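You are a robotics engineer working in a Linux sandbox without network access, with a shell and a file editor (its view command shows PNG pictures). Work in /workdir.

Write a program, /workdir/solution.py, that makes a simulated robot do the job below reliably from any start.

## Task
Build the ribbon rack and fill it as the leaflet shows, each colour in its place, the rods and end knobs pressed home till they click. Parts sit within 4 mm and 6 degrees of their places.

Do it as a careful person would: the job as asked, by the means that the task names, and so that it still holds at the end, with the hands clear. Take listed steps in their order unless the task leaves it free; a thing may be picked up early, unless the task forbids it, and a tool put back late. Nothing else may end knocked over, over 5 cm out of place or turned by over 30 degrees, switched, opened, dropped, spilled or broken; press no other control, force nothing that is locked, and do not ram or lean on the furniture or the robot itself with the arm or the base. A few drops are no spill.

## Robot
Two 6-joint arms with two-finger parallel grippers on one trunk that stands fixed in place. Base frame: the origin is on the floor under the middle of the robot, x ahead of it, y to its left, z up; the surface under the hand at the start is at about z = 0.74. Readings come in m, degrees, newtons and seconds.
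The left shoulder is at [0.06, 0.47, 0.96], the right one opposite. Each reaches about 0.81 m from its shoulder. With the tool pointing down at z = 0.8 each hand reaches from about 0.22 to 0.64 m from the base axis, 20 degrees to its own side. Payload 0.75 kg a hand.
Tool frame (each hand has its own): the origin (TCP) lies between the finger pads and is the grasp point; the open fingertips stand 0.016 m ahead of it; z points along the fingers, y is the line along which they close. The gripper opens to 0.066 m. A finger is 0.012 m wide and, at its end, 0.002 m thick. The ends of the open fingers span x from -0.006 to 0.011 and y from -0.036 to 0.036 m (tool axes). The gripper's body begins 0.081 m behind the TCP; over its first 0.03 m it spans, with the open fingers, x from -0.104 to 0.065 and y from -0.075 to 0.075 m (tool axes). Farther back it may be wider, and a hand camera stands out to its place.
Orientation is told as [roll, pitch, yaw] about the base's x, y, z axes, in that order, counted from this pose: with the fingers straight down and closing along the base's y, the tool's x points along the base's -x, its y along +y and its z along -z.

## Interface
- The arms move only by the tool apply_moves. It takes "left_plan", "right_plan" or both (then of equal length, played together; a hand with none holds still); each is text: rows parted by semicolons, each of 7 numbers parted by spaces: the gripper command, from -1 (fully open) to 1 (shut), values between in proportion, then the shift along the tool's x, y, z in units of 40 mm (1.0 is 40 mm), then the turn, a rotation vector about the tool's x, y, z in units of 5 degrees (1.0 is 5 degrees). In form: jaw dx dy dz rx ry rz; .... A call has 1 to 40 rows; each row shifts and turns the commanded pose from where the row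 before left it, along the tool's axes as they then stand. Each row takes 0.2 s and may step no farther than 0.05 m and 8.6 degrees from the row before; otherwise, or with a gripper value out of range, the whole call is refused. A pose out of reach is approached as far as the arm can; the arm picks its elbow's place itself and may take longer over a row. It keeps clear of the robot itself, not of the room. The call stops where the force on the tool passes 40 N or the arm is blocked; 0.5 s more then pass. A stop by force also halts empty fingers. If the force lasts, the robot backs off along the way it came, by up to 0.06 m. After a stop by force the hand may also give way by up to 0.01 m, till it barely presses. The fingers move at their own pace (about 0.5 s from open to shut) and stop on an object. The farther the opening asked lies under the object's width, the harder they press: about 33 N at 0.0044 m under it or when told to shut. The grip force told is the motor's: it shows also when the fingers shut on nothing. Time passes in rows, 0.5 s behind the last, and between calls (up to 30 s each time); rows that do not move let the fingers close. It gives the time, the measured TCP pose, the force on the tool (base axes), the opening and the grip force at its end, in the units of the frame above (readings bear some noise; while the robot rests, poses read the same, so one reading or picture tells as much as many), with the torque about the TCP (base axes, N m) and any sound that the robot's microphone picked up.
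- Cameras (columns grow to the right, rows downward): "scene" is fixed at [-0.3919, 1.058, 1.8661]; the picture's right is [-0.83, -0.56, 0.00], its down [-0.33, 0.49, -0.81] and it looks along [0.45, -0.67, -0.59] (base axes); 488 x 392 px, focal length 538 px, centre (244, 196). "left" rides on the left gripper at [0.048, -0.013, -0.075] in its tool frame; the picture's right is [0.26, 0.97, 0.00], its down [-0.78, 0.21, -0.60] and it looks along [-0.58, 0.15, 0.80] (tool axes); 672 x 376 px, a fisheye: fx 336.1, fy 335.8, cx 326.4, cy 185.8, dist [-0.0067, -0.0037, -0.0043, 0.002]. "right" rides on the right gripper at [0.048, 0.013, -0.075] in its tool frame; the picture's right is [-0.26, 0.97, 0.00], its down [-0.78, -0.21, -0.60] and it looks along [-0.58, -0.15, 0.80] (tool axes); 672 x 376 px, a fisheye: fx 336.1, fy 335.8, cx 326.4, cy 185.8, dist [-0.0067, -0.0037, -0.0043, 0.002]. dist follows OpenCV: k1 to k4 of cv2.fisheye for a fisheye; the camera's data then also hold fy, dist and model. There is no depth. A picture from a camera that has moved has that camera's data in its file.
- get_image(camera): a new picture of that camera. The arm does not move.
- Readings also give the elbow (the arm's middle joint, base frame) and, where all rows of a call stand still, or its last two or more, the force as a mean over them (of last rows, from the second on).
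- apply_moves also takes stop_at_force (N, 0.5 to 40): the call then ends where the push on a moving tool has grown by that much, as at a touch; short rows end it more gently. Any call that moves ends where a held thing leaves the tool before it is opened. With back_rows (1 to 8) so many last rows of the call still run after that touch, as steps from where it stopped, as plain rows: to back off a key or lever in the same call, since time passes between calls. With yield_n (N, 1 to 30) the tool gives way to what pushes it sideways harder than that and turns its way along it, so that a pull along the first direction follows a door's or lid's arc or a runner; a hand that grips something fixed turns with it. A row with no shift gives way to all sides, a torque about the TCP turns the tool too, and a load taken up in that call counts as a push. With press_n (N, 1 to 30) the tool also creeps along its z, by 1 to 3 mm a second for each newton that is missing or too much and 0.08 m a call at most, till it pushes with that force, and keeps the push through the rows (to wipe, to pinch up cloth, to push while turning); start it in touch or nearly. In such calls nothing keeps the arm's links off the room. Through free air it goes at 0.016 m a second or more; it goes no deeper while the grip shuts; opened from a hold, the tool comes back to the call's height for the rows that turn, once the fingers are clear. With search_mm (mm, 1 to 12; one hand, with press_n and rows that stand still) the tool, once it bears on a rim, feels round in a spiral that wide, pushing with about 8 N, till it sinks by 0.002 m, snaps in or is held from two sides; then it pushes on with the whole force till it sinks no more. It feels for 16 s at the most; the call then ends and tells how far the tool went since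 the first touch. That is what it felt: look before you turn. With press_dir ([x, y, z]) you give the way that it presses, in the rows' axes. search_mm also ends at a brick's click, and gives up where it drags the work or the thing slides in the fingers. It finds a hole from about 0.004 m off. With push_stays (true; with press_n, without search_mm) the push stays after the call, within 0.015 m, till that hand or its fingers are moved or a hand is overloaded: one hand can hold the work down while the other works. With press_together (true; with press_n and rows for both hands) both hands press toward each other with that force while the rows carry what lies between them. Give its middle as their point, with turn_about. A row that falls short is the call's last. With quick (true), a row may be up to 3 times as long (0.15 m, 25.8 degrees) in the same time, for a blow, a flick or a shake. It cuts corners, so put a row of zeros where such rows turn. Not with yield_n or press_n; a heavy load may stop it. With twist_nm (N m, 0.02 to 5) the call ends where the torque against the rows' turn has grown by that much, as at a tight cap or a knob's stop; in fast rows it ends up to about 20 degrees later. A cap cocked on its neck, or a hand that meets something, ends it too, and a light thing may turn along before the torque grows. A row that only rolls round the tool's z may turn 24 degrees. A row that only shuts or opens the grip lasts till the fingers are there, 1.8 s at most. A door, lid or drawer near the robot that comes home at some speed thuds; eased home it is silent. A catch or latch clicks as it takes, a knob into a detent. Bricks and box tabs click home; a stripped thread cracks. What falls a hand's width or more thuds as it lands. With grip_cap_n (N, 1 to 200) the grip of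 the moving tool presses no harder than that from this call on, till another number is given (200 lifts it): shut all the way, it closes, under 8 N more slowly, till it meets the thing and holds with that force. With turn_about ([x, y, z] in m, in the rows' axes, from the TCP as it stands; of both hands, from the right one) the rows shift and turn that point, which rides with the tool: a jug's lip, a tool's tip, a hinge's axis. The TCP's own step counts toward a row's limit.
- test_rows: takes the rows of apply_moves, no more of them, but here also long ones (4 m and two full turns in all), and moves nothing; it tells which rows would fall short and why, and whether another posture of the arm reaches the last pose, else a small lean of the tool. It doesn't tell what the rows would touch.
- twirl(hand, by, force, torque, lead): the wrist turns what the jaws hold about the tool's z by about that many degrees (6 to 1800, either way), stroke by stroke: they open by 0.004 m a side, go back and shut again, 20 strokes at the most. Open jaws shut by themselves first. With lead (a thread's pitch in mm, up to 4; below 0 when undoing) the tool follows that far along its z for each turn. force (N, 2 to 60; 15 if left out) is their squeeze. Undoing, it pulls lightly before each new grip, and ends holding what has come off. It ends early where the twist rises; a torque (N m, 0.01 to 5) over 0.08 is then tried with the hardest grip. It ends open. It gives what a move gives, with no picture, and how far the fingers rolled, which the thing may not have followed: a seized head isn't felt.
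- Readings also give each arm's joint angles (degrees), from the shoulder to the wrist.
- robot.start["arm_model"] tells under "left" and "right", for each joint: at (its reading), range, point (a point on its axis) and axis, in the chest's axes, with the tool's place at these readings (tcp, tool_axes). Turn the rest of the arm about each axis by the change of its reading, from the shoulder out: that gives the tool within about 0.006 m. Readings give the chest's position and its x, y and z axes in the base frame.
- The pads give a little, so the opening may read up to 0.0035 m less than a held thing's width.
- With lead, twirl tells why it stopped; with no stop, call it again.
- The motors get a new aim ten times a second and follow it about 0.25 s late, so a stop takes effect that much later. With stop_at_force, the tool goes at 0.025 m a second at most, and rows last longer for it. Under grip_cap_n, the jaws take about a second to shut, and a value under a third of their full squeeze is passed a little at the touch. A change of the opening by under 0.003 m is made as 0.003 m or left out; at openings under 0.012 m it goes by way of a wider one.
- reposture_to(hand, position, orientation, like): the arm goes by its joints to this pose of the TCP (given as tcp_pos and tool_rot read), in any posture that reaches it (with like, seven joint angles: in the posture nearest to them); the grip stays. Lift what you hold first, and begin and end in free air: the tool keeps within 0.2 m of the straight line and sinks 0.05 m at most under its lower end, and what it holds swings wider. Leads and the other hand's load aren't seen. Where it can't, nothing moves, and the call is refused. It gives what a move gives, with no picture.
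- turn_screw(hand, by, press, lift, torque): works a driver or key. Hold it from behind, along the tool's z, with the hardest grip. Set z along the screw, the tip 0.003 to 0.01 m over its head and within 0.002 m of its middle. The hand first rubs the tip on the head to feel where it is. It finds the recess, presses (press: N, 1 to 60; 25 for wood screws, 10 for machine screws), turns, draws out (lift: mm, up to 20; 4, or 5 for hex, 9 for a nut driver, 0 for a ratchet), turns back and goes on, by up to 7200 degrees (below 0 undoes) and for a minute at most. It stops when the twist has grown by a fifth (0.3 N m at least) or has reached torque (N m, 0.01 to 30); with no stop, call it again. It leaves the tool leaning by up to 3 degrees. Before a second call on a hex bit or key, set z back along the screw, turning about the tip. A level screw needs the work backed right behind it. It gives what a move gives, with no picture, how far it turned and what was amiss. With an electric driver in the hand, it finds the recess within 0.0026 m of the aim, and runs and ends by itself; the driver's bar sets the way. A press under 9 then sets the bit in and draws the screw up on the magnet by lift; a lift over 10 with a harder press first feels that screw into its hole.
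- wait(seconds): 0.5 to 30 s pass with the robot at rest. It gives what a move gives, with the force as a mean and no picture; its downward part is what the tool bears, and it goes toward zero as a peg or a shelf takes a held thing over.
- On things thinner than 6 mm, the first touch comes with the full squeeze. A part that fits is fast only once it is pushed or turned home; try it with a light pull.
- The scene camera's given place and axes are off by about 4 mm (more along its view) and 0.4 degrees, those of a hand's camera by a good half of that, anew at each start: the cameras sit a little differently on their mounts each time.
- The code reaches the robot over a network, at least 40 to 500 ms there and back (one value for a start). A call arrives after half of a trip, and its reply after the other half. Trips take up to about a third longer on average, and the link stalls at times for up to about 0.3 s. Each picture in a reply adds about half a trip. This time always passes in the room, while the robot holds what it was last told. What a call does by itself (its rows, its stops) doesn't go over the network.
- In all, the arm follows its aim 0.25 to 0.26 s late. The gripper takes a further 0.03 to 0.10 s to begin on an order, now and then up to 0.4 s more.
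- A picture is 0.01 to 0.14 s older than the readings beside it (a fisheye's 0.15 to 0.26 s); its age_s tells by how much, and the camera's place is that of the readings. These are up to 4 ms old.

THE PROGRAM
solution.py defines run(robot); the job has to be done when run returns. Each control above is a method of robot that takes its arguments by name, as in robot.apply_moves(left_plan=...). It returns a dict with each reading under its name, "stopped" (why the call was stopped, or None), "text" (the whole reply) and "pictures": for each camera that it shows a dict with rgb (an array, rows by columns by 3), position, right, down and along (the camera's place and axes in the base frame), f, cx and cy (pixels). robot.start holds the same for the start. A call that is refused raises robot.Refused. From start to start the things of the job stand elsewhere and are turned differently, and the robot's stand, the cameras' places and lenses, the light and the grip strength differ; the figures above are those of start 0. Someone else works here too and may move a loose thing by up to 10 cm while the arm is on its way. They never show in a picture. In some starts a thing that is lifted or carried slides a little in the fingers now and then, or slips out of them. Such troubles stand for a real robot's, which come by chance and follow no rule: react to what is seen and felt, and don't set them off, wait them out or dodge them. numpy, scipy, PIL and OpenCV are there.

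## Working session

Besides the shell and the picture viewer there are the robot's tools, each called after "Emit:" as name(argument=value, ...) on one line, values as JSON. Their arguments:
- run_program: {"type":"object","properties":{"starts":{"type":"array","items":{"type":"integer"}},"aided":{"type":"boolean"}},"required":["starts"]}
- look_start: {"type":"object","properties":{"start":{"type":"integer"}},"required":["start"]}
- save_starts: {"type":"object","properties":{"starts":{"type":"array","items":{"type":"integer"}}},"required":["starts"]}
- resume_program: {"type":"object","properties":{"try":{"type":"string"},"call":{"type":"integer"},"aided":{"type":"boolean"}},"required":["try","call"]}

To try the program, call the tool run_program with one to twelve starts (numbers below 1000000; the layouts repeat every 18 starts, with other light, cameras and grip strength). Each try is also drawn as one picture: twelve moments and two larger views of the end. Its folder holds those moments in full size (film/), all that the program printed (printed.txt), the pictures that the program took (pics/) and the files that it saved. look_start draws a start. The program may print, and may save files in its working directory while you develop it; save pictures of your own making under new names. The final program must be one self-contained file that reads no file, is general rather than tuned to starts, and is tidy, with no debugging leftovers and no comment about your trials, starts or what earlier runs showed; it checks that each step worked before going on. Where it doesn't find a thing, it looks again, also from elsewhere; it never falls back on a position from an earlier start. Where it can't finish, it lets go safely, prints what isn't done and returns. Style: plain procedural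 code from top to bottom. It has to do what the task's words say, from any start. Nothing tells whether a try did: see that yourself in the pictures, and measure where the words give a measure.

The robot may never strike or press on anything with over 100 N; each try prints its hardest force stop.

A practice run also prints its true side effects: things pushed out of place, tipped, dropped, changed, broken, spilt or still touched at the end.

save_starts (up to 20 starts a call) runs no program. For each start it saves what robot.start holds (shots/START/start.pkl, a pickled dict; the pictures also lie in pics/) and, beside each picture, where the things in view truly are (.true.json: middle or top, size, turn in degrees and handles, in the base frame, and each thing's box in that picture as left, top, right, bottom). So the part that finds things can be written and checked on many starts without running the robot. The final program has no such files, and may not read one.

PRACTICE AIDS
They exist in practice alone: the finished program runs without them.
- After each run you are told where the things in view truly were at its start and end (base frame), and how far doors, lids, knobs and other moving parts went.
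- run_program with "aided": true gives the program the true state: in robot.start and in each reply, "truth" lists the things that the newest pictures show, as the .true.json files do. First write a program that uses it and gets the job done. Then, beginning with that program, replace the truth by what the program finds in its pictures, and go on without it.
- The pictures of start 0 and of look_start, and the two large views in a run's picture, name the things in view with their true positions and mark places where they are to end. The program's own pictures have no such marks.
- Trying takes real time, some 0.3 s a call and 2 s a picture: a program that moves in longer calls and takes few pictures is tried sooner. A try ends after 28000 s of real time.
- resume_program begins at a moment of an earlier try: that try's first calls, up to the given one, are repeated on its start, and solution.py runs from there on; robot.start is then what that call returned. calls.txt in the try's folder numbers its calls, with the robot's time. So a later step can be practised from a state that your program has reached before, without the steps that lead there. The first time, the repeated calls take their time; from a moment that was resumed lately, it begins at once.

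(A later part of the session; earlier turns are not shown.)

```bash
cd /workdir/w; cat p4_find.py p5_move.py
```

```text
# ---------------------------------------------------------------- finding things

def footprints(group, T, eye, height, size, cell):
    """For each colour of some shapes that lie at T: where the eye sees it, cast on a level plane."""
    labels = np.zeros((size, size), np.uint8)
    colours = sorted({form["colour"] for form, _ in group})
    for form, place in group:
        for solid in form["solids"]:
            rays = apply(T @ place, solid["corners"]) - eye
            cast = eye[:2] + rays[:, :2] * (height - eye[2]) / np.minimum(rays[:, 2:], -0.02)
            corners = cv2.convexHull(((cast - T[:2, 3]) / cell + size // 2).astype(np.float32))
            cv2.fillConvexPoly(labels, (corners * 16).astype(np.int32), colours.index(form["colour"]) + 1, shift=4)
    return {colour: (labels == k + 1).astype(np.float32) for k, colour in enumerate(colours)}


def scan(view, group, rest, centre, reach, yaws, cell, known=()):
    """Slides and turns a group of shapes over the picture, as it lies level in a resting pose. Gives the
    best pose for each turn with its score (1 at the most), the best first. known: things that cover their places."""
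    eye = where(view["hand"] + " eye")[:3, 3]
    radius = max(np.linalg.norm(apply(place, solid["corners"]), axis=1).max()
                 for form, place in group for solid in form["solids"])
    half = int((radius * 1.3 + 0.012) / cell)
    steps = np.arange(-int(reach / cell) - half, int(reach / cell) + half + 1) * cell
    grid = np.stack(np.broadcast_arrays(centre[0] + steps, centre[1] + steps[:, None], rest[2, 3]), -1)
    pixels, shown = plane_pixels(view, grid)
    shown &= sample(paint(view, known, 2), pixels) < 0.5
    tints = tint(sample(view["image"], pixels)) - view["white"]
    evidence = {colour: ((2 * likeness(tints, colour) - 1) * shown).astype(np.float32)
                for colour in {form["colour"] for form, _ in group}}
    band = np.ones((2 * int(np.clip(radius / 12 / cell, 2, 3)) + 1,) * 2)
    results = []
    for yaw in yaws:
        T = pose(turn(Z, yaw), [centre[0], centre[1], 0]) @ rest
        scores = 0
        for colour, inside in footprints(group, T, eye, rest[2, 3], 2 * half + 1, cell).items():
            rim, around = inside - cv2.erode(inside, band), cv2.dilate(inside, band) - inside
            template = sum(share * mask / (mask.sum() + 1) for share, mask in ((0.3, inside), (0.3, rim), (-0.4, around)))
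            scores = scores + cv2.matchTemplate(evidence[colour], template, cv2.TM_CCORR) / len(evidence)
        _, score, _, (column, row) = cv2.minMaxLoc(scores)
        results.append((score, moved(T, [steps[column + half], steps[row + half], 0])))
    return sorted(results, key=lambda result: -result[0])


def seen(view, name, share=0.6, count=12, kinds=(OUTLINE, HOLLOW, FAINT)):
    points, found = support(view["marks"].get(name, NO_MARKS), kinds)
    return points >= count and found >= share


def save_filter():
    return snapshot(), world["cov"].copy(), {n: (t["parent"], t["lost"]) for n, t in things.items()}


def restore_filter(saved):
    world["cov"] = saved[1].copy()
    for name, (parent, lost) in saved[2].items():
        things[name].update(parent=parent, lost=lost)
    correct(saved[0], np.zeros(len(saved[1])))


def find_eye(view):
    """Finds how a camera sits on its hand by the fingers' outlines. Gives the share of them that was found."""
    hand, fits = view["hand"], []
    eye, fingers = hand + " eye", [f"{hand} finger {side}" for side in (-1, 1)]
    for step in np.ndindex(3, 3, 3):
        put(eye, hand, moved(MOUNT[hand], (np.array(step) - 1) * 3 * MM), spread(1.5, 0.2))
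        share = support(np.vstack(list(settle(view, fingers)[1].values())))[1]
        fits.append((share - apart(MOUNT[hand], things[eye]["pose"])[0] * 4, things[eye]["pose"]))
    share, T = max(fits, key=lambda option: option[0])
    put(eye, hand, pose(MOUNT[hand][:3, :3], T[:3, 3]), spread(0.8, 0.25))
    fit(view, fingers)
    view["fingers"] = paint(view, fingers, 5)
    return share


def freedom(name):
    """The frame, given in a thing's own, in whose xy plane it may slide: that of the pads, or the level."""
    if things[name]["parent"] in HANDS:
        return inverse(things[name]["pose"]) @ pose(turn(X, 90), [0.0025, 0, 0.008])
    return pose(where(name)[:3, :3].T)


def unsettle(name, mm, degrees):
    """Allows for a thing having slid."""
    A, tilt = adjoint(freedom(name)), degrees / 4 * (things[name]["parent"] in HANDS)
    loosen(name, A @ spread([mm, mm, 0], [tilt, tilt, degrees]) @ A.T)


def second_guess(view, name, before, sought, steps):
    """Tries whether a thing fits the picture better some steps off (along, across and round), starting from
    the filter as it was before the picture. Gives the filter from which the better fit starts."""
    first, first_marks = save_filter(), view["marks"]
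    shown = [other for other in first_marks if riding(other, name)]
    mm, degrees = (6, 12) if things[name]["parent"] in HANDS else (12, 4 if name in HOLDERS else 12)
    best = -np.inf, None
    for x, y, z in steps:
        restore_filter(before)
        F = freedom(name)
        things[name]["pose"] = things[name]["pose"] @ F @ shift(x * mm, y * mm, 0) @ pose(turn(Z, z * degrees)) @ inverse(F)
        unsettle(name, mm * 0.6, degrees * 0.6)
        score, share = agreement(settle(view, shown)[1], name)
        if score > best[0]:
            best = score, things[name]["pose"]
        if share > 0.87 and score > 30:
            break
    restore_filter(before)
    things[name]["pose"] = best[1]
    unsettle(name, mm * 0.6, degrees * 0.6)
    guess = save_filter()
    fit(view, sought)
    if agreement(view["marks"], name)[0] > max(0, agreement(first_marks, name)[0]) * 1.1 + 8:
        return guess
    restore_filter(first)
    view["marks"] = first_marks
    return before


def follow(view, names):
    """Corrects the filter by a picture, minding that these things may have slid."""
    sought = list(dict.fromkeys(root(name) for name in names if not lost(name)))
    before = save_filter()
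    fit(view, sought)
    for name in sought:
        if agreement(view["marks"], name)[1] < 0.8:
            steps = [(x, y, 0) for x in (0, -1, 1) for y in (0, -1, 1)] + [(0, 0, -1), (0, 0, 1)]
            before = second_guess(view, name, before, sought, steps)
        if agreement(view["marks"], name)[1] < 0.65 and things[name]["parent"] in HANDS:
            steps = [(x, y, z) for z in sorted(range(-8, 9), key=abs) for x, y in ((0, 0), (2, 0), (-2, 0), (0, 2), (0, -2))]
            before = second_guess(view, name, before, sought, steps)


HOLDERS = ("mat", "tray", "base")
SPOOL_HOMES = [(x, y, 34) for x in (-98, 0, 98) for y in (84, 28, -28, -84)]
RODS, KNOBS, SPOOLS = ([f"{kind} {k + 1}" for k in range(n)] for kind, n in (("rod", 3), ("knob", 3), ("spool", 12)))
LEAFLET = [("red", "orange", "yellow", "green", "blue"), ("purple", "pink", "purple", "pink"), ("teal", "black", "teal")]
SPOOL_COLOURS = [colour for row in LEAFLET for colour in row]


def add_parts():
    """Enters all things, as not yet found, with the parts in their holders."""
    for name, form in (("mat", mat_shape()), ("tray", tray_shape()), ("base", base_shape()), ("bar", bar_shape()),
                       ("stand", stand_shape())):
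        put(name, None, np.eye(4), spread(0, 0), form)
        things[name]["lost"] = True
    put("slab", None, np.eye(4), spread(0, 0), slab_shape())
    put("upright", "mat", shift(-0.3, -0.6, 7 + TENON), spread([0.5, 0.3, 0.1], [0.3, 0.1, 0.2]), upright_shape())
    for name, home, end in zip(RODS, ROD_HOMES, ROD_ENDS):
        put(name, "mat", shift(*home), spread([0.3, 0.7, 0.2], [0.2, 0, 0.3]), rod_shape(end))
    for name, home in zip(KNOBS, KNOB_HOMES):
        put(name, "mat", shift(*home), spread([0.3, 0.7, 0.2], [0.3, 0, 0.5]), knob_shape())
    for name, home in zip(SPOOLS, SPOOL_HOMES):
        put(name, "tray", shift(*home), spread([0.3, 0.7, 0.2], [0.3, 0, 0.3]), spool_shape("ribbon"))


def read_colours(view):
    """Adds what the picture shows of each spool's colour to its votes."""
    camera = where(view["hand"] + " eye")
    for name in SPOOLS:
        T = where(name)
        up = unit((inverse(T) @ camera)[:3, 3] * [1, 0, 1])
        rim = np.array([turn(Y, a) @ up * SPOOL_RADIUS * MM + Y * y * MM for a in range(-40, 41, 10) for y in (-3, 0, 3)])
        pixels, shown = plane_pixels(view, apply(T, rim))
        tints = tint(sample(view["image"], pixels[shown])) - view["white"]
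        votes = np.array([likeness(tints, colour).sum() for colour in SPOOL_COLOURS])
        things[name]["votes"] = things[name].get("votes", 0) + votes
    rows, columns = linear_sum_assignment([-np.sqrt(things[name]["votes"]) for name in SPOOLS])
    for row, column in zip(rows, columns):
        things[SPOOLS[row]]["shape"]["colour"] = SPOOL_COLOURS[column]
        things[SPOOLS[row]]["sure"] = things[SPOOLS[row]]["votes"][column] > max(8, 0.8 * things[SPOOLS[row]]["votes"].max())


def try_poses(view, name, candidates, cov):
    """Fits a thing to the picture from each of some poses in the room, and keeps the fit with the most
    edge points found. A thing that is about where it was known to be corrects the arm's errors too."""
    eye, saved, best = view["hand"] + " eye", save_filter(), None
    for T in candidates:
        off = to_twist(inverse(where(name)) @ T)
        if lost(name) or off @ np.linalg.solve(doubt(name, eye) + cov(T) + spread(3, 2), off) > 16:
            put(name, None, T, cov(T))
        else:
            measure(name, eye, inverse(where(eye)) @ T, cov(T) + spread(3, 2))
        fit(view, [name])
        score = agreement(view["marks"], name)[0]
        if best is None or score > best[0]:
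            best = score, view["marks"], save_filter()
        restore_filter(saved)
    restore_filter(best[2])
    view["marks"] = best[1]
    return saved


def level(mm, degrees, up=0.1, tilt=0.05):
    """The covariance of a thing that lies on something level, as a function of its pose."""
    return lambda T: spread([mm, mm, up], [tilt, tilt, degrees], T[:3, :3].T)


def find_holder(view, name, centre, yaws):
    """Looks for the mat, the tray or the base, with the parts that are on it."""
    parts = sorted(family(name)[1:], key=lambda part: on(name, part)[2, 3])
    group = [(things[one]["shape"], on(name, one)) for one in [name] + parts]
    rest = pose(None, [0, 0, TABLE + BASE_SIZE[2] * MM * (name == "base")])
    T = scan(view, group, rest, centre, 0.2, yaws, 5 * MM)[0][1]
    T = scan(view, group, rest, T[:2, 3], 0.05, heading(T) + np.arange(-6, 7, 2), 3 * MM)[0][1]
    bare = name == "base" and not parts
    saved = try_poses(view, name, [T @ pose(turn(Z, yaw)) for yaw in ((0, 90, 180, 270) if bare else (0,))], level(8, 3))
    shown = [part for part in parts if support(view["marks"].get(part, NO_MARKS))[0] >= 8]
    if (seen(view, name, 0.7, 50) and 2 * sum(seen(view, part, 0.6, 8) for part in shown) >= len(shown)
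            and (not bare or seen(view, name, 0.6, 30, [HOLLOW]))):
        return True
    restore_filter(saved)
    return False


def rests(name):
    """The ways a part can lie on something level: its pose over that, and through how many degrees it may be turned."""
    if name == "bar":
        return [(shift(0, 0, BAR_FOOT), 180), (shift(0, 0, 7) @ pose(turn(Y, 90)), 360)]
    if name == "upright":
        return [(shift(0, 0, TENON), 360)] + [(shift(0, 0, UPRIGHT_HALF) @ pose(turn(X, a)), 360) for a in (90, -90)]
    if name in RODS:
        return [(shift(0, 0, 11.2) @ pose(turn(X, 3.5)), 360)]
    radius, half = (SPOOL_RADIUS, SPOOL_WIDTH / 2) if name in SPOOLS else (KNOB_RADIUS, KNOB_HALF)
    flat = [(shift(0, 0, half) @ pose(turn(X, a)), 1) for a in ((90,) if name in SPOOLS else (90, -90))]
    return flat + [(shift(0, 0, radius), 180 if name in SPOOLS else 360)]


def ground(points):
    """The height of the table, or of the holder that lies on it, under the highest placed of some points."""
    height = TABLE
    for name in HOLDERS:
        plate = things[name]["shape"]["solids"][0]["corners"]
        local = apply(inverse(where(name)), points)
        if not lost(name) and ((local > plate.min(0)) & (local < plate.max(0)))[:, :2].all(1).any():
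            height = max(height, apply(where(name), plate)[:, 2].max())
    return height


def find_loose(view, name, centre):
    """Looks for a part that lies about by itself."""
    things[name].update(parent=None, pose=where(name), lost=True)
    form, eye = things[name]["shape"], where(view["hand"] + " eye")[:3, 3]
    alike = [other for other, thing in things.items() if thing["shape"] and thing["shape"]["colour"] == form["colour"]
             and not lost(other) and other not in HOLDERS]
    candidates = []
    for rest, turns in rests(name):
        found = scan(view, [(form, np.eye(4))], moved(rest, Z * (TABLE + 4 * MM)), centre, 0.18, range(0, turns, 10),
                     2 * MM, alike)
        kept = []
        for score, T in found:
            if len(kept) < 3 and score > 0.1 and all(apart(T, other)[0] > 0.012 or apart(T, other)[1] > 25 for other in kept):
                kept.append(T)
        for T in kept:
            rise = ground(T[None, :3, 3]) - TABLE - 4 * MM
            candidates.append(moved(T, (eye - T[:3, 3]) * rise / (eye[2] - T[2, 3])))
    if not candidates:
        return False
    saved = try_poses(view, name, candidates, level(4, 6, 3, 6))
    if seen(view, name, 0.7, 14):
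        return True
    restore_filter(saved)
    return False


# ---------------------------------------------------------------- moving
# A joint rests short of its command: it sags under the arm's weight, and friction holds it within a band.
# A second filter follows the commanded pose, the sags and the bands, and the commands lead by that lag.

LAG = np.array([-2.6, -1.5, -1.0, -1.0, 0.15, 1.04, 0.43, 0.16, 0.21, 0.13])     # four sags a metre, six bands
LAG_SPREAD = np.array([0.35, 0.5, 2.0, 2.0, 0.03, 0.12, 0.07, 0.04, 0.04, 0.04])
AIM_NOISE = spread(0.55, 0.15)
STIFFNESS = np.array([2.8, 4.2, 4.0, 1.15, 2.7, 0.23])                           # N m a degree
OPEN = 66 * MM


class Trouble(Exception):
    """A step has not worked."""


def start_arms(robot):
    start_filter(robot.start)
    world.update(robot=robot, reply=robot.start)
    for hand, arm in arms.items():
        arm.update(opening=OPEN, ways=np.zeros(6), lag=LAG, weight=0, push=np.zeros(6), sighted=False,
                   lag_cov=np.diag(np.r_[np.zeros(6), LAG_SPREAD] ** 2))
        q = joints_for(hand, arm["read"])
        reset_aim(hand, links(hand, q + lag(hand, q, np.zeros(6)))[0], 0.7)


def joint_twists(hand, q):
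    """The tool's twist in the room for a degree of each joint."""
    _, points, axes = links(hand, q)
    return np.column_stack([np.cross(points, axes), axes]).T * DEG


def lag_slopes(hand, q, ways):
    T, points, axes = links(hand, q)
    lever = np.einsum("ij,ij->i", np.cross(Z, T[:3, 3] - T[:3, 2] * 0.1 - points), axes)
    return np.hstack([np.diag(lever)[:, 1:5], np.diag(ways * [1, 0.2 + 1.8 * lever[1], 1, 1, 1, 1])])


def lag(hand, q, ways):
    """By how many degrees the commands lie ahead of the joints."""
    arm = arms[hand]
    T = links(hand, q)[0]
    force = arm["push"][:3] + Z * arm["weight"]
    wrench = np.r_[force, np.cross(T[:3, 3], force) + arm["push"][3:]]
    return lag_slopes(hand, q, ways) @ arm["lag"] + wrench @ joint_twists(hand, q) / DEG / STIFFNESS


def push_with(hand, force=(0, 0, 0), point=(0, 0, 0), torque=(0, 0, 0)):
    """From now on the commands lead by as much as a hand needs for a force at a point of the room and a torque."""
    arms[hand]["push"] = np.r_[force, np.cross(point - where(hand)[:3, 3], force) + torque]


def reset_aim(hand, T, share):
    """Takes T for the commanded pose, give or take a share of the bands and sags."""
    arm = arms[hand]
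    q = joints_for(hand, T)
    A = joint_twists(hand, q) * share * (arm["lag"][4:] + 0.4)
    arm.update(aim=T, lag_cov=block_diag(A @ A.T, arm["lag_cov"][6:, 6:]))


def learn_lag(hand, before):
    """Corrects the lags by the joints that have clearly moved the way they were led."""
    arm = arms[hand]
    q = joints_for(hand, arm["read"])
    ahead = joints_for(hand, arm["aim"]) - q - lag(hand, q, np.zeros(6))
    beyond = abs(ahead) > lag(hand, q, np.ones(6)) - lag(hand, q, np.zeros(6)) + 0.2
    led = (arm["ways"] != 0) & ((abs(q - before) > 0.4) | arm["far"])
    arm["ways"], led = np.where(beyond & ~led, np.sign(ahead), arm["ways"]), led | beyond
    if not led.any():
        return
    to_joints = np.linalg.inv(joint_twists(hand, q))
    A = np.hstack([-to_joints, lag_slopes(hand, q, arm["ways"])])[led]
    noise = to_joints @ adjoint(arm["read"])
    noise = (noise @ AIM_NOISE @ noise.T + np.eye(6) * 0.06 ** 2)[np.ix_(led, led)]
    cov = arm["lag_cov"] + np.diag(np.r_[np.zeros(6), LAG_SPREAD * 0.06] ** 2)
    A0 = adjoint(arm["read"])
    cov[:6, :6] += A0 @ spread(0.1, 0.02) @ A0.T
    miss = (joints_for(hand, arm["aim"]) - q - lag(hand, q, arm["ways"]))[led]
    if miss @ np.linalg.solve(A @ cov @ A.T + noise, miss) > 30:
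        cov[:6, :6] += A0 @ spread(2, 0.4) @ A0.T
    gain = cov @ A.T @ np.linalg.inv(A @ cov @ A.T + noise)
    change = gain @ miss
    arm.update(aim=from_twist(change[:6]) @ arm["aim"], lag=arm["lag"] + change[6:], lag_cov=cov - gain @ A @ cov)


def reading_for(hand, T):
    """What the readings say when the tool is truly at T."""
    distance, angle = apart(where(hand), T)
    T = T @ from_twist(-to_twist(things[hand]["pose"]) * np.exp(-(distance + angle * 0.003) / 0.06))
    read = T
    for _ in range(3):
        read = read @ inverse(true_tool(hand, read)[0]) @ T
    return read


def line(A, B, step=30, twist=5):
    """Poses on the straight way from A to B, one for each row; step in mm, twist in degrees."""
    distance, angle = apart(A, B)
    count = int(max(distance / (step * MM), angle / twist)) + 1
    return [blend(A, B, (k + 1) / count) for k in range(count)]


def sweep(hand, A, B):
    """Poses on the way from A to B by the joints."""
    a, b = joints_for(hand, A), joints_for(hand, B)
    poses = [links(hand, a + (b - a) * part)[0] for part in np.linspace(0, 1, 7)]
    distance, angle = np.sum([apart(P, Q) for P, Q in zip(poses, poses[1:])], axis=0)
    count = int(max(distance / 0.04, angle / 7.5)) + 1
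    return [links(hand, a + (b - a) * (k + 1) / count)[0] for k in range(count - 1)] + [B]


def rows_for(hand, path, opening):
    """The rows that take the tool along a path of true poses."""
    arm, rows = arms[hand], []
    reached, ways, run = joints_for(hand, arm["read"]), np.zeros(6), np.zeros(6)
    for T in path:
        q = joints_for(hand, reading_for(hand, T))
        step = np.where(abs(q - reached) > 0.05, q - reached, 0)
        run = np.where(step * run < 0, step, run + step)
        ways, reached = np.sign(run), reached + step
        for aim in line(arm["aim"], links(hand, q + lag(hand, q, ways))[0], 49, 8.4):
            rows.append(np.r_[1 - 2 * opening / OPEN, to_twist(inverse(arm["aim"]) @ aim) / np.repeat([0.04, 5 * DEG], 3)])
            arm["aim"] = aim
    arm.update(ways=np.where(abs(run) > 0.5, ways, 0), far=abs(run) > 2)
    return rows


def held_by(hand):
    return next((name for name, thing in things.items() if thing["parent"] == hand and not name.startswith(hand)), None)


def listen(reply):
    sounds = " ".join(line for line in reply["text"].split("\n") if line.startswith("heard"))
    world["clicked"] = world.get("clicked") or "snap" in sounds or "click" in sounds
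    return reply


def take_reply(reply):
    world["reply"] = listen(reply)
    for hand in HANDS:
        note_pose(hand, read_pose(reply, hand))
        note_gap(hand, reply[hand + "_finger_gap"])


def drive(paths, openings=None, rest=2, free=True, **options):
    """Takes the hands along their paths of true poses. free: they are not meant to touch anything."""
    plans, before = {}, {hand: joints_for(hand, arms[hand]["read"]) for hand in paths}
    for hand, path in paths.items():
        arms[hand]["opening"] = (openings or {}).get(hand, arms[hand]["opening"])
        plans[hand] = rows_for(hand, path, arms[hand]["opening"])
    count = max(len(rows) for rows in plans.values()) + rest
    for hand, rows in plans.items():
        rows += [np.r_[1 - 2 * arms[hand]["opening"] / OPEN, np.zeros(6)]] * (count - len(rows))
    for first in range(0, count, 40):
        texts = {hand + "_plan": "; ".join(" ".join(f"{value:.6f}" for value in row) for row in rows[first:first + 40])
                 for hand, rows in plans.items()}
        take_reply(world["robot"].apply_moves(**texts, **options))
        stopped = world["reply"]["stopped"]
        for hand in HANDS:
            if stopped:
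                reset_aim(hand, arms[hand]["read"], 0.7)
            elif any(key.startswith(hand + " hand out of reach") for key in world["reply"]):
                reset_aim(hand, arms[hand]["aim"], 6)
            name = held_by(hand)
            if name and arms[hand]["gap"] < 5 * MM:
                things[name].update(parent=None, pose=where(name), lost=True)
                arms[hand]["weight"] = 0
                raise Trouble(f"the {name} has slipped from the fingers")
        if stopped:
            raise Trouble(f"a move was stopped: {stopped}")
    for hand in paths:
        if free:
            learn_lag(hand, before[hand])


def move(hand, T, step=30, **options):
    drive({hand: line(where(hand), T, step, min(5, step / 2))}, **options)


def grip(hand, opening, rest=3):
    drive({hand: []}, {hand: opening}, rest)


def snap(hand):
    view = make_view(hand, listen(world["robot"].get_image(camera=hand))["pictures"][hand])
    if not arms[hand]["sighted"]:
        arms[hand]["sighted"] = find_eye(view) > 0.9
    return view


def look(hand, sought=()):
    view = snap(hand)
    follow(view, sought)
    return view


def tool_pose(p, yaw=0, pitch=0):
    """A pose with the fingers down, then swung forward by pitch and turned by yaw."""
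    return pose(turn(Z, yaw) @ turn(Y, -pitch) @ DOWN, p)
```

```bash
cd /workdir/w; cat p6_plan.py p7_grasp.py
```

```text
# ---------------------------------------------------------------- free space

def depths(solid, points):
    """About how far points, in a solid's frame, lie outside it."""
    if "planes" in solid:
        return (points @ solid["planes"].T - solid["offsets"]).max(1)
    along = (points - solid["start"]) @ solid["axis"]
    across = np.linalg.norm(points - solid["start"] - np.outer(along, solid["axis"]), axis=1)
    return np.maximum(across - solid["radius"], np.maximum(-along, along - solid["length"]))


def skin(form):
    """Points spread over a shape's surface."""
    if "skin" not in form:
        found = []
        for solid in form["solids"]:
            cell, corners = np.clip(solid["reach"] / 6, 4 * MM, 14 * MM), solid["corners"]
            parts = np.linspace(0, 1, int(2 * solid["reach"] / cell) + 2)[:, None, None, None]
            points = np.vstack([corners, (corners[:, None] * parts + corners * (1 - parts)).reshape(-1, 3)])
            points = points[depths(solid, points) > -MM]
            found.append(points[np.unique((points / cell).round(), axis=0, return_index=True)[1]])
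        form["skin"] = np.vstack(found)
    return form["skin"]


def solids_of(parts):
    """The solids of some shapes at their poses, each with the room's pose in its frame; their middles and reaches."""
    found = [(solid, inverse(T), apply(T, solid["centre"])) for form, T in parts for solid in form["solids"]]
    return found, np.array([middle for _, _, middle in found]), np.array([solid["reach"] for solid, _, _ in found])


def obstacles(hand, but=()):
    """The solids that a hand has to keep clear of."""
    return solids_of([(thing["shape"], where(name)) for name, thing in things.items()
                      if thing["shape"] and not lost(name) and not riding(name, hand) and name not in but])


def hand_points(hand, opening, loaded=False):
    """Points of a hand and, if loaded, of what it holds, in the tool's frame."""
    points = [skin(things[hand]["shape"])]
    points += [skin(things[f"{hand} finger {side}"]["shape"]) + Y * side * opening / 2 for side in (-1, 1)]
    points += [apply(thing["pose"], skin(thing["shape"])) for name, thing in things.items()
               if loaded and thing["parent"] == hand and not name.startswith(hand)]
    return np.vstack(points)


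def clearance(points, around, enough=0.03, floor=TABLE):
    """How far points of the room stay from the table and from some obstacles, up to enough."""
    solids, middles, reaches = around
    least = min(enough, points[:, 2].min() - floor)
    outside = np.maximum(np.maximum(points.min(0) - middles, middles - points.max(0)), 0)
    for k in np.flatnonzero(np.linalg.norm(outside, axis=1) < reaches + enough):
        least = min(least, depths(solids[k][0], apply(solids[k][1], points)).min())
    return least


def arm_gap(hand, T, other_tool):
    """The distance between the middle lines of the two forearms and wrists, with the tools at these poses."""
    lines, parts = [], np.linspace(0, 1, 8)[:, None]
    for one, P in ((hand, T), (OTHER[hand], other_tool)):
        elbow, wrist = links(one, joints_for(one, P))[1][2:4]
        lines.append(np.vstack([wrist + (end - wrist) * parts for end in (elbow, apply(P, -0.08 * Z))]))
    return np.linalg.norm(lines[0][:, None] - lines[1], axis=2).min()


def raised(hand, T, height):
    """A pose lifted to a height, and drawn toward the shoulder where the arm needs that."""
    T = moved(T, Z * max(0, height - T[2, 3]))
    inward = unit((shoulder(hand) - T[:3, 3]) * [1, 1, 0])
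    return next((P for P in (moved(T, inward * k * 0.01) for k in range(20)) if ease(hand, P) > 2), T)


def route(hand, T, opening):
    """The lowest path to a pose that keeps well clear of everything."""
    here, around = where(hand), obstacles(hand)
    points, best = hand_points(hand, opening, True), None
    away = []
    if not held_by(hand) and clearance(apply(here, points), around) < 6 * MM:
        away = line(here, here @ shift(0, 0, -35), 18)
        here = away[-1]
    wanted = min([0.02] + [clearance(apply(P, points), around) - 2 * MM for P in (here, T)])
    gap = min([0.165] + [arm_gap(hand, P, where(OTHER[hand])) - 5 * MM for P in (here, T)])
    for height in (0, 0.86, 0.91, 0.96, 1.01, 1.06)[3 * any(map(lost, HOLDERS)):]:
        over = [raised(hand, P, height) if P[2, 3] < height else P for P in (here, T)]
        path = sweep(hand, *over)
        path = line(here, over[0], 35) * (over[0] is not here) + path + line(over[1], T, 35) * (over[1] is not T)
        checks = [blend(A, B, part) for A, B in zip([here] + path, path) for part in (0.5, 1)]
        spare = min(clearance(apply(P, points), around) - min(0.02, wanted + 0.15 * min(apart(P, here)[0], apart(P, T)[0]))
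                    for P in checks)
        spare = min([spare] + [(arm_gap(hand, P, where(OTHER[hand])) - gap) / 2 for P in path])
        if best is None or spare > best[0]:
            best = spare, path
        if spare >= 0:
            break
    return away + best[1]


def travel(goals, openings=None):
    """Takes hands to their goals through free space."""
    openings = openings or {}
    drive({hand: route(hand, T, max(arms[hand]["gap"], openings.get(hand, 0))) for hand, T in goals.items()}, openings)
    for hand, T in goals.items():
        if apart(where(hand), T)[0] > 0.03:
            raise Trouble(f"the {hand} hand has not got where it should")


def make_room(hand):
    """Takes a hand up to its own side."""
    T = tool_pose([0.3, -0.36 * SIDE[hand], 1.03], 20 * SIDE[hand], 10)
    if apart(where(hand), T)[0] > 0.03:
        travel({hand: T})


def clear_way(hand, T):
    """Takes the other hand away if it is near the way to a pose."""
    if min(arm_gap(hand, P, where(OTHER[hand])) for P in sweep(hand, where(hand), T)[1:] + [T]) < 0.2:
        make_room(OTHER[hand])


def gaze(target, distance, azimuth, slant):
    """The tool's pose at which its camera has a target in the clear part of its picture."""
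    R = tool_pose(target, azimuth, slant - 27)
    return R @ pose(None, -turn(Y, -27) @ Z * distance) @ shift(-48, 0, 75)


def bearing(hand, point):
    """The direction in which a point lies from a hand's shoulder."""
    way = point - shoulder(hand)
    return np.arctan2(way[1], way[0]) / DEG


def hand_solids(hand, G, opening):
    """A hand's solids as obstacles, with its tool at G."""
    parts = [(things[hand]["shape"], G)]
    parts += [(things[f"{hand} finger {side}"]["shape"], G @ pose(None, Y * side * opening / 2)) for side in (-1, 1)]
    return solids_of(parts)


def in_the_way(eye, target, around):
    """Whether an obstacle stands between an eye and a point, some way short of that point."""
    ray, length = unit(target - eye)[None], np.linalg.norm(target - eye) - 0.035
    return any(crosses(solid, apply(T, eye), ray @ T[:3, :3].T, np.array([length]))[0] for solid, T, _ in around[0])


def plan_gaze(hand, target, distance, azimuth, slant, other_tools=()):
    """A pose with a clear view of a target, near to the wanted one. other_tools: where the other hand will be."""
    other = OTHER[hand]
    groups = [obstacles(hand, [name for name in things if other_tools and riding(name, other)])]
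    groups += [hand_solids(other, T, OPEN) for T in other_tools]
    points, best = hand_points(hand, arms[hand]["gap"], True), (0, None)
    for cost, further, swung, tilted in sorted((further / 0.5 + abs(swung) / 200 + abs(tilted) / 120, further, swung, tilted)
                                               for further in (0, 0.05, 0.11) for swung in range(-90, 91, 15)
                                               for tilted in (-30, -15, 0, 12)):
        T = gaze(target, distance + further, azimuth + swung, slant + tilted)
        worth = min(ease(hand, T) / 15, 1) * np.exp(-cost)
        if worth > best[0]:
            worth *= min([(clearance(apply(T, points), group, 0.05) - 0.02) / 0.03 for group in groups]
                         + [(arm_gap(hand, T, P) - 0.16) / 0.05 for P in other_tools])
        if worth > best[0]:
            worth *= 0.3 if any(in_the_way(apply(T, [0.048, 0, -0.075]), target, group) for group in groups) else 1
            best = max(best, (worth, T), key=lambda option: option[0])
    if best[1] is None:
        raise Trouble(f"the {hand} hand finds no place to look from")
    return best[1]


# ---------------------------------------------------------------- grasps
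# A grasp is the tool's pose in a part's frame. A style is a grasp with the part's width there and a cost;
# it stands for all the grasps that the part's symmetries make of it.

ROLLS = [pose(turn(Y, angle)) for angle in range(0, 360, 10)]
RELEASE = 10 * MM      # by so much the fingers open to let go


def style(place, yaw, lean, depth, width, cost, side=np.eye(4), play=17, last=True):
    """place: the point between the pads, in mm; depth: how far that lies ahead of the TCP; last: the part may
    be put in its place by this grasp."""
    G = shift(*place) @ side @ tool_pose((0, 0, 0), yaw, lean) @ shift(-2.5, 0, -depth)
    return {"grasp": G, "width": width * MM, "opening": min(OPEN, (width + play) * MM), "cost": cost + depth / 80, "last": last}


def styles(name):
    """The ways to hold a part, those that put it in its place first, and its symmetries."""
    if name in SPOOLS:
        return ([style((0, 0, 0), 90, lean, depth, 55.4, abs(lean - 15) / 200)
                 for lean, depth in ((0, 1), (12, 1), (22, 1), (22, 6), (45, 11), (60, 11))],
                ROLLS + [R @ pose(turn(X, 180)) for R in ROLLS])
    if name in KNOBS:
        return [style((0, -1, 0), yaw, lean, depth, 25.6, abs(lean - 35) / 300) for yaw in (90, -90)
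                for lean, depth in ((0, 11), (20, 8), (20, 12), (35, 8), (35, 13), (50, 10), (50, 14))], ROLLS
    if name in RODS:
        end = ROD_ENDS[RODS.index(name)]
        return ([style((0, -18, 0), 90, lean, depth, 11.4, abs(35 - lean) / 200) for lean, depth in ((20, 8), (35, 9), (50, 11))]
                + [style((0, -4, 0), -90, lean, depth, 21.4, 0, last=False) for lean, depth in ((0, 5), (15, 5), (30, 7), (15, 10))]
                + [style((0, -s, 0), yaw, lean, depth, 11.4, abs(30 - lean) / 200, last=False) for s in (37, end - 37)
                   for yaw in (90, -90) for lean, depth in ((0, 11), (20, 11), (35, 6))]), ROLLS
    if name == "upright":
        return [style((12, 0, 85), 0, lean, 3, 18.8, abs(lean - 25) / 200, play=26)
                for lean in (0, 15, 25, 35, 45)], [np.eye(4)]
    return ([style((0, y, 0), 90, lean, 8, 13.8, 0) for y, leans in ((-56, (0, 12, 24, 37, 50)), (56, (0, 12))) for lean in leans]
            + [style((0, y, 0), 90, lean, 6, 13.8, 0, last=False) for y, lean in ((0, 0), (0, 20), (0, 40), (52, 30))]
            + [style((0, y, 0), yaw, lean, 11, 13.8, 0, pose(turn(Y, 90)), 12, False)
               for y in (-24, 24) for yaw in (90, -90) for lean in (0, 20, 40)]), [np.eye(4), pose(turn(Z, 180))]


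def merit(hand, T, points, around):
    """From below 0 (not possible) to 1: how well a tool pose, and the way to it along the fingers, suits a hand."""
    eased = ease(hand, T)
    if eased > 0:
        eased = min(eased, ease(hand, T @ shift(0, 0, -50)) + 5)
    if eased <= 0:
        return -1
    clear = min(clearance(apply(T @ shift(0, 0, -back), points), around, 0.012) + back * 0.1 * MM for back in (0, 20, 45))
    roots = clearance(apply(T, points[points[:, 2] < -0.03]), around)
    return min(eased / 30, 1) ** 0.5 * np.clip(min((clear - 0.5 * MM) / (4 * MM), (roots - 4 * MM) / (12 * MM)), -1, 1)


def grasp_options(hand, name, T, ways, play=OPEN):
    """For each of some styles, with the part at T and the fingers open by no more than some play: its merit
    and its best grasp."""
    before = {key: things[name][key] for key in ("parent", "pose")}
    things[name].update(parent=None, pose=T)
    around, beside = (obstacles(hand, family(OTHER[hand]) + but) for but in ([], [name]))
    things[name].update(before)
    options, symmetries = [], styles(name)[1]
    for way in ways:
        points, shut = (hand_points(hand, gap) for gap in (min(way["opening"], way["width"] + play), way["width"]))
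        best = -1, way["grasp"]
        for G in sorted((S @ way["grasp"] for S in symmetries), key=lambda G: (T @ G)[2, 2]):
            most = np.exp(-way["cost"] - 0.4 * (1 + (T @ G)[2, 2]))
            if most > best[0] and (T @ G)[2, 2] < -0.2:
                worth = min(merit(hand, T @ G, points, around), clearance(apply(T @ G, shut), beside, 4 * MM) / (4 * MM) + 0.1)
                best = max(best, (most * worth, G), key=lambda option: option[0])
        options.append(dict(way, merit=best[0], grasp=best[1]))
    return options


def meeting(grasps):
    """The best pose in the air for a part that both hands hold by these grasps, and its merit."""
    left, right = (grasps[hand][:3, 2] for hand in HANDS)
    own = np.column_stack([unit(left + right), unit(left - right), np.cross(unit(left + right), unit(left - right))])
    level = np.column_stack([-Z, -Y, np.cross(Z, Y)])
    poses = [pose(turn(Y, -ahead) @ turn(Z, yaw) @ turn(X, bank) @ level @ own.T, [x, 0, 0.99])
             for x in (0.33, 0.39) for ahead in (0, 25) for yaw in (-30, 0, 30) for bank in (-15, 15)]
    merits = [min(ease(hand, T @ G @ shift(0, 0, -back)) for hand, G in grasps.items() for back in (0, 70)) for T in poses]
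    return poses[int(np.argmax(merits))], max(merits) / 30


def plan_passing(name, giver, starts, ends, least):
    """The best way, if better than least, to pass a part from one of some grasps to one of some others."""
    taker, up, best = OTHER[giver], pose(None, 2 * Z), (least, None)
    for a in sorted(starts, key=lambda way: -way["merit"]):
        around = hand_solids(giver, up @ a["grasp"], a["width"] + 0.008)
        for b in sorted(ends, key=lambda way: -way["merit"]):
            points = hand_points(taker, b["opening"])
            most = 0.6 * min(a["merit"], b["merit"]) + 0.05 * (a["merit"] + b["merit"])
            for G in (S @ b["grasp"] for S in styles(name)[1][::2 if name != "bar" else 1]):
                if most <= best[0] or min(a["merit"], b["merit"]) <= 0 or not -0.5 < G[:3, 2] @ a["grasp"][:3, 2] < 0.6:
                    continue
                clear = clearance(apply(up @ G, points), around)
                bodies = clearance(apply(up @ G, points[points[:, 2] < -0.04]), around, 0.05)
                worth = most * min(1, clear / (5 * MM), (bodies - 0.01) / 0.03)
                if worth > best[0]:
                    T, room = meeting({giver: a["grasp"], taker: G})
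                    if worth * min(room, 1) > best[0]:
                        best = worth * min(room, 1), [(giver, a, a["grasp"], None), (taker, dict(b, grasp=G), b["grasp"], T)]
    return best


def plan_carry(name, goal, hands):
    """How to get a part to its goal in one of these hands: a list of steps, each a hand, a style with the
    grasp to take, the grasp as it is counted from then on, and the pose at which the part is passed over."""
    ways, holder = styles(name)[0], things[name]["parent"]
    ends = {hand: grasp_options(hand, name, goal, [way for way in ways if way["last"]], RELEASE) for hand in hands}
    if holder in HANDS:
        gap = arms[holder]["gap"]
        held = {"grasp": on(name, holder), "width": gap, "opening": min(OPEN, gap + RELEASE), "cost": 0, "merit": 1}
        starts = {holder: [held], OTHER[holder]: []}
        direct = [(holder, held, grasp_options(holder, name, goal, [held])[0])] * (holder in hands)
    else:
        starts = {hand: grasp_options(hand, name, where(name), ways) for hand in HANDS}
        direct = [(hand, a, b) for hand in hands for a, b in zip(starts[hand], ends[hand])]
    best = max([(0.02, None)] + [(min(a["merit"], b["merit"]), [(hand, a, b["grasp"], None)]) for hand, a, b in direct],
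               key=lambda plan: plan[0])
    for taker in hands if best[0] < 0.3 else ():
        best = max(best, plan_passing(name, OTHER[taker], starts[OTHER[taker]], ends[taker], best[0]), key=lambda plan: plan[0])
    if best[1] is None and holder in HANDS:
        best = plan_passing(name, holder, [held], [dict(way, merit=np.exp(-way["cost"])) for way in ways], 0.02)
    if best[1] is None:
        raise Trouble(f"there is no way to carry the {name}")
    return best[1]


def plan_brace(spot, other_tool):
    """The left tool's pose on the upright at which its shut fingertips bear on the back, at or near a spot.
    other_tool: where the right hand will be."""
    U, points = where("upright"), hand_points("left", 0)
    around = obstacles("left", family("right") + ["upright"])
    other = hand_solids("right", other_tool, arms["right"]["gap"])
    plate, roots, best = things["upright"]["shape"]["solids"][0], points[points[:, 2] < -0.03], (0, None)
    for lower in (0, 0.02, 0.04, 0.06):
        for yaw in range(-135, -29, 15):
            for lean in (45, 55, 65, 75):
                T = tool_pose((0, 0, 0), yaw, lean)
                turned = apply(T, points)
                tip = turned[np.argmin(turned[:, 1] + 9 * (points[:, 2] < 0.01))]
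                T = moved(T, np.array([spot[0], UPRIGHT_HALF * MM, spot[2] - lower]) - tip)
                most = np.exp(-abs(yaw + 90) / 300 - lower / 0.04)
                if most > best[0] and spot[2] - lower > 0.025:
                    worth = min(merit("left", U @ T, points, around), depths(plate, apply(T, roots)).min() / 0.02,
                                (clearance(apply(U @ T, roots), other, 0.06) - 0.01) / 0.03)
                    best = max(best, (most * worth, T), key=lambda option: option[0])
    if best[1] is None:
        raise Trouble("the left hand cannot get behind the upright")
    return best[1]
```

```bash
cd /workdir/w; cat p8_job.py
```

```text
# ---------------------------------------------------------------- looking round

def nearest_hand(point):
    """The hand that looks at a point best: an empty one, and the nearer."""
    return min(HANDS, key=lambda hand: np.linalg.norm(shoulder(hand) - point) + 0.3 * bool(held_by(hand)))


def view_of(point, distance, swung=0):
    """Takes a picture of a point from above. Gives it unfitted."""
    hand = nearest_hand(point)
    clear_way(hand, gaze(point, distance, bearing(hand, point) + swung, 35))
    T = plan_gaze(hand, point, distance, bearing(hand, point) + swung, 35)
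    travel({hand: T}, {} if held_by(hand) else {hand: OPEN})
    return snap(hand)


def survey():
    """Finds the mat, the tray and the base, and reads the spools' colours."""
    spots = {"left": np.array([0.45, 0.26, TABLE]), "right": np.array([0.45, -0.38, TABLE])}
    for number, (azimuth, slant) in enumerate(((0, 27), (-25, 35), (25, 35), (0, 15), (-45, 40), (45, 40))):
        if number >= 3 and not lost("mat") and not lost("tray") and all(things[name]["sure"] for name in SPOOLS):
            break
        travel({hand: gaze(spots[hand], 0.42, azimuth, slant) for hand in HANDS})
        for hand, name, middle in (("left", "mat", -0.1 * Y), ("right", "tray", 0 * Y)):
            view = snap(hand)
            follow(view, [name])
            if seen(view, name, 0.7, 30) or find_holder(view, name, spots[hand] - middle, range(-30, 31, 5)):
                spots[hand] = apply(where(name), middle)
                if name == "tray":
                    read_colours(view)
    if lost("mat") or lost("tray"):
        raise Trouble("the mat or the tray is not in sight")
    world["middle"] = (apply(where("mat"), -0.0965 * Y) + where("tray")[:3, 3]) / 2
    put("stand", None, pose(None, world["middle"]), spread(0, 0))
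    things["base"]["pose"] = pose(None, world["middle"])
    things["bar"]["pose"] = where("mat") @ shift(*BAR_HOME)
    locate("base")
    locate("bar")


def recognise(view, name, spot):
    """Whether a picture shows a thing: where it was, in its holder that has been moved, or by itself."""
    carrier = root(name)
    follow(view, [name])
    if carrier in HOLDERS and (lost(name) or agreement(view["marks"], carrier)[1] < 0.7 or carrier not in view["marks"]):
        bare = carrier == "base" and family("base") == ["base"]
        yaws = range(0, 180, 6) if bare else heading(where(carrier)) + np.arange(-45, 46, 5)
        if not find_holder(view, carrier, spot + where(carrier)[:3, 3] - where(name)[:3, 3], yaws):
            return False
    if name in HOLDERS or (not lost(name) and seen(view, name, 0.7, 10)):
        return True
    return find_loose(view, name, spot)


def locate(name):
    """Finds a thing: looks where it last was, from several sides, and then all over the table."""
    last = where(name)[:3, 3]
    last = np.array([np.clip(last[0], 0.3, 0.62), last[1], min(last[2], TABLE + 0.03)])
    others = sorted((world["middle"] + [x, y, 0] for x in (-0.08, 0.1) for y in (-0.5, -0.3, -0.1, 0.1, 0.3, 0.5)),
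                    key=lambda spot: np.linalg.norm(spot - last))
    big = name in HOLDERS or name == "upright"
    for spot, swung in [(last, 0), (last, 40), (last, -40)] + [(spot, 0) for spot in others]:
        if not recognise(view_of(spot, 0.38 if big else 0.3, swung), name, spot):
            continue
        spot = where(name)[:3, 3]
        for swung in (-30, 30):
            if recognise(view_of(spot, 0.33 if big else 0.2, swung), name, spot) and np.linalg.norm(where(name)[:3, 3] - spot) < 0.02:
                return
    raise Trouble(f"the {name} is not in sight")


# ---------------------------------------------------------------- placing the base
# The base is drawn over the table, till both arms reach all of the rack.

BRIDGE = BASE_SIZE[1] - SLOT_Y - SLOT_HALF
DRAG, DRAG_RADIUS = 8.0, 0.09      # the base's friction in N, and its lever about the middle
PINCH_TWIST = 27                   # by so many degrees the fingers turn on the base before it turns with them


def rack_ease(B):
    """How easily the arms reach the farthest places of a rack whose base lies at B, and the nearest past the slab."""
    needs = [("left", [tool_pose((0.026, 0.075, 0.09), 0, lean) for lean in (15, 30, 45)])]
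    for x, z in ((-0.058, 0.045), (0.087, 0.115)):
        needs.append(("left", [tool_pose((x, 0.097, z), yaw, lean) for yaw in (-60, -75, -90) for lean in (45, 55)]))
        needs.append(("right", [pose(turn(Y, -roll), (x, 0.046, z)) @ tool_pose((0, 0, 0), 90, 22) for roll in (0, 20, 40)]))
    nearest = apply(B, np.array([BAR_X, BAR_Y - BAR_LEGS, 0]) * MM)[0] / MM
    return min([nearest - 230] + [max(ease(hand, B @ T) for T in poses) for hand, poses in needs])


def level_pose(x, y, yaw):
    return pose(turn(Z, yaw), [x, y, TABLE + BASE_SIZE[2] * MM])


def slide_path(corners):
    """Poses of the base, close together, along a line through some (x, y, yaw)."""
    path = []
    for a, b in zip(corners, corners[1:]):
        count = int(max(np.hypot(*np.subtract(b, a)[:2]) / 0.01, abs(b[2] - a[2]) / 5)) + 1
        path += [level_pose(*values) for values in np.linspace(a, b, count + 1)[1:]]
    return path


def plan_slide():
    """The way to a pose of the base at which the rack is in easy reach."""
    B, middle = where("base"), world["middle"]
    here = np.array([B[0, 3], B[1, 3], heading(B)])
    points = skin(things["base"]["shape"])
    points = points[(points[:, 2] < -0.015) & (abs(points[:, :2]) > [0.115, 0.105]).any(1)]
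    around = obstacles("base", family("left") + family("right"))

    def room(T):
        return clearance(apply(moved(T, Z * 0.002), points), around, 0.02, 0)

    goals = [(x, y, yaw) for x in middle[0] + np.arange(-0.085, 0.021, 0.015) for y in middle[1] + np.arange(-0.07, 0.071, 0.01)
             for yaw in range(-20, 21, 10)]
    worths = [min(rack_ease(level_pose(*goal)), 32) - 40 * np.hypot(*(goal - here)[:2]) - abs(goal[2]) / 10
              - abs(wrap(goal[2] - here[2])) / 20 - 1500 * max(0, 0.014 - room(level_pose(*goal))) for goal in goals]
    goal = np.array(goals[int(np.argmax(worths))])
    if 60 < here[2] - goal[2] or here[2] - goal[2] < -130:
        here[2] = here[2] % 360
    ways = [[here, goal]]
    ways += [[here, (x, y, here[2]), (x, y, goal[2]), goal] for x in middle[0] - np.array([0.03, 0.06])
             for y in middle[1] + np.arange(-0.03, 0.031, 0.01)]
    paths = [slide_path(corners) for corners in ways]
    return max(paths, key=lambda path: min(0.012, *map(room, path[2:] + path[-1:])) - len(path) * 2e-4)


def bridge_grips():
    """The ways to pinch the strip between the base's slot and its edge."""
    middle = (SLOT_Y + SLOT_HALF + BASE_SIZE[1]) / 2
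    return [style((SLOT_X + x, middle, -8), yaw, lean, 8, BRIDGE, abs(lean - 25) / 100 + abs(x) / 150, play=7)
            for lean in (-20, 0, 15, 30, 45) for yaw in (0, 180) for x in (0, -25, 25)]


def drag_to(hand, goal):
    """Draws the base a short way, leading by the force and the torque that its friction takes."""
    B, G = where("base"), on("base", hand)
    twist = to_twist(inverse(B) @ goal)
    drag = unit([twist[0], twist[1], twist[5] * DRAG_RADIUS]) * DRAG
    push_with(hand, B[:3, :2] @ drag[:2], B[:3, 3], Z * drag[2] * DRAG_RADIUS)
    arms[hand]["weight"] = 2
    hand_over("base", hand)
    try:
        drive({hand: [T @ G for T in line(B, goal, 6, 2.5)]}, rest=1, free=False)
    finally:
        push_with(hand)
        things["base"].update(parent=None, pose=where("base"))
    if not find_pinched(hand) or apart(where("base"), goal)[0] > 0.05:
        raise Trouble("the base has not followed the hand")
    log("   drag", tw(on("base", hand)).round(1), "short", tw(inverse(where("base")) @ goal).round(1), "base", tw(where("base")).round(1), "T", world["reply"][hand + "_wrist_torque"], "gap %.1f" % (arms[hand]["gap"] / MM))


def find_pinched(hand):
    """Looks how the base has turned between the fingers."""
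    B, pinch = where("base"), on("base", hand)[:3, 3]
    turned = [B @ pose(turn(Z, angle), pinch) @ pose(None, -pinch) for angle in (0, -7, 7, -14, 14)]
    things["base"]["lost"], view = True, snap(hand)
    try_poses(view, "base", [level_pose(*T[:2, 3], heading(T)) for T in turned], level(3, 3, 0.5, 0.5))
    return seen(view, "base", 0.65, 40)


def release_base(hand, way):
    """Turns the fingers square to the slot again, so that they cannot jam in it, and takes them out."""
    arms[hand]["weight"] = 0
    reset_aim(hand, arms[hand]["aim"], 1.5)
    for _ in range(3):
        G = pose(way["grasp"][:3, :3], on("base", hand)[:3, 3])
        drive({hand: line(where(hand), where("base") @ G, 6, 4)}, free=False)
        if arms[hand]["gap"] < way["width"] + MM:
            break
        find_pinched(hand)
    log("   release", tw(on("base", hand)).round(1), "gap %.1f" % (arms[hand]["gap"] / MM))
    grip(hand, max(way["opening"], arms[hand]["gap"] + 4 * MM))
    move(hand, where(hand) @ shift(0, 0, -45), 8)
    put("base", None, level_pose(*where("base")[:2, 3], heading(where("base"))), spread([2, 2, 0.1], [0.05, 0.05, 1]))


def slide_base(path):
    """Draws the base along as much of a path as one hand can follow."""
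    options, around = [], obstacles("base", family("left") + family("right"))
    yawed = np.cumsum([wrap(heading(B) - heading(A)) for A, B in zip([where("base")] + path, path)])
    for hand in HANDS:
        for way in bridge_grips():
            G, points = way["grasp"], hand_points(hand, way["opening"])
            tools = [B @ pose(turn(Z, np.clip(yaw, -PINCH_TWIST, PINCH_TWIST)) @ G[:3, :3], G[:3, 3]) for B, yaw in zip(path, yawed)]
            eases = np.minimum.accumulate([min(ease(hand, where("base") @ G @ shift(0, 0, -back)) for back in (0, 30))]
                                          + [min(ease(hand, T), ease(hand, B @ G)) for B, T in zip(path, tools)])
            count = 0
            while count < len(path) and eases[count + 1] > 8 and clearance(apply(tools[count], points), around) > 4 * MM:
                count += 1
            options.append((count + min(eases[count], 20) / 5 - 4 * way["cost"], count, hand, way))
    _, count, hand, way = max(options, key=lambda option: option[0])
    if count < 1:
        raise Trouble("no hand reaches the base's slot")
    log("   slide", hand, count, "of", len(path), tw(way["grasp"]).round())
    make_room(OTHER[hand])
    travel({hand: raised(hand, where("base") @ way["grasp"], TABLE + 0.1)}, {hand: way["opening"]})
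    for back in (28, 0):
        unsettle("base", 2, 1)
        view = look(hand, ["base"])
        if not seen(view, "base", 0.65, 60) or not seen(view, "base", 0.4, 30, [HOLLOW]):
            raise Trouble("the base is not where it was")
        move(hand, where("base") @ way["grasp"] @ shift(0, 0, -back), 15 if back else 6)
    try:
        grip(hand, 0, 4)
        if abs(arms[hand]["gap"] - way["width"] + MM) > 3 * MM:
            raise Trouble("the base is not between the fingers")
        for last in list(range(4, count - 1, 5)) + [count - 1]:
            drag_to(hand, path[last])
    finally:
        release_base(hand, way)
    for name in HOLDERS:
        unsettle(name, 3, 1)
    look(hand, ["base"])


def place_base():
    for attempt in range(8):
        if rack_ease(where("base")) > (22 if attempt < 3 else 14) and abs(heading(where("base"))) < 30:
            return
        try:
            slide_base(plan_slide())
        except Trouble as trouble:
            print(f"base: {trouble}")
            locate("base")
    raise Trouble("the base would not come within reach")
```

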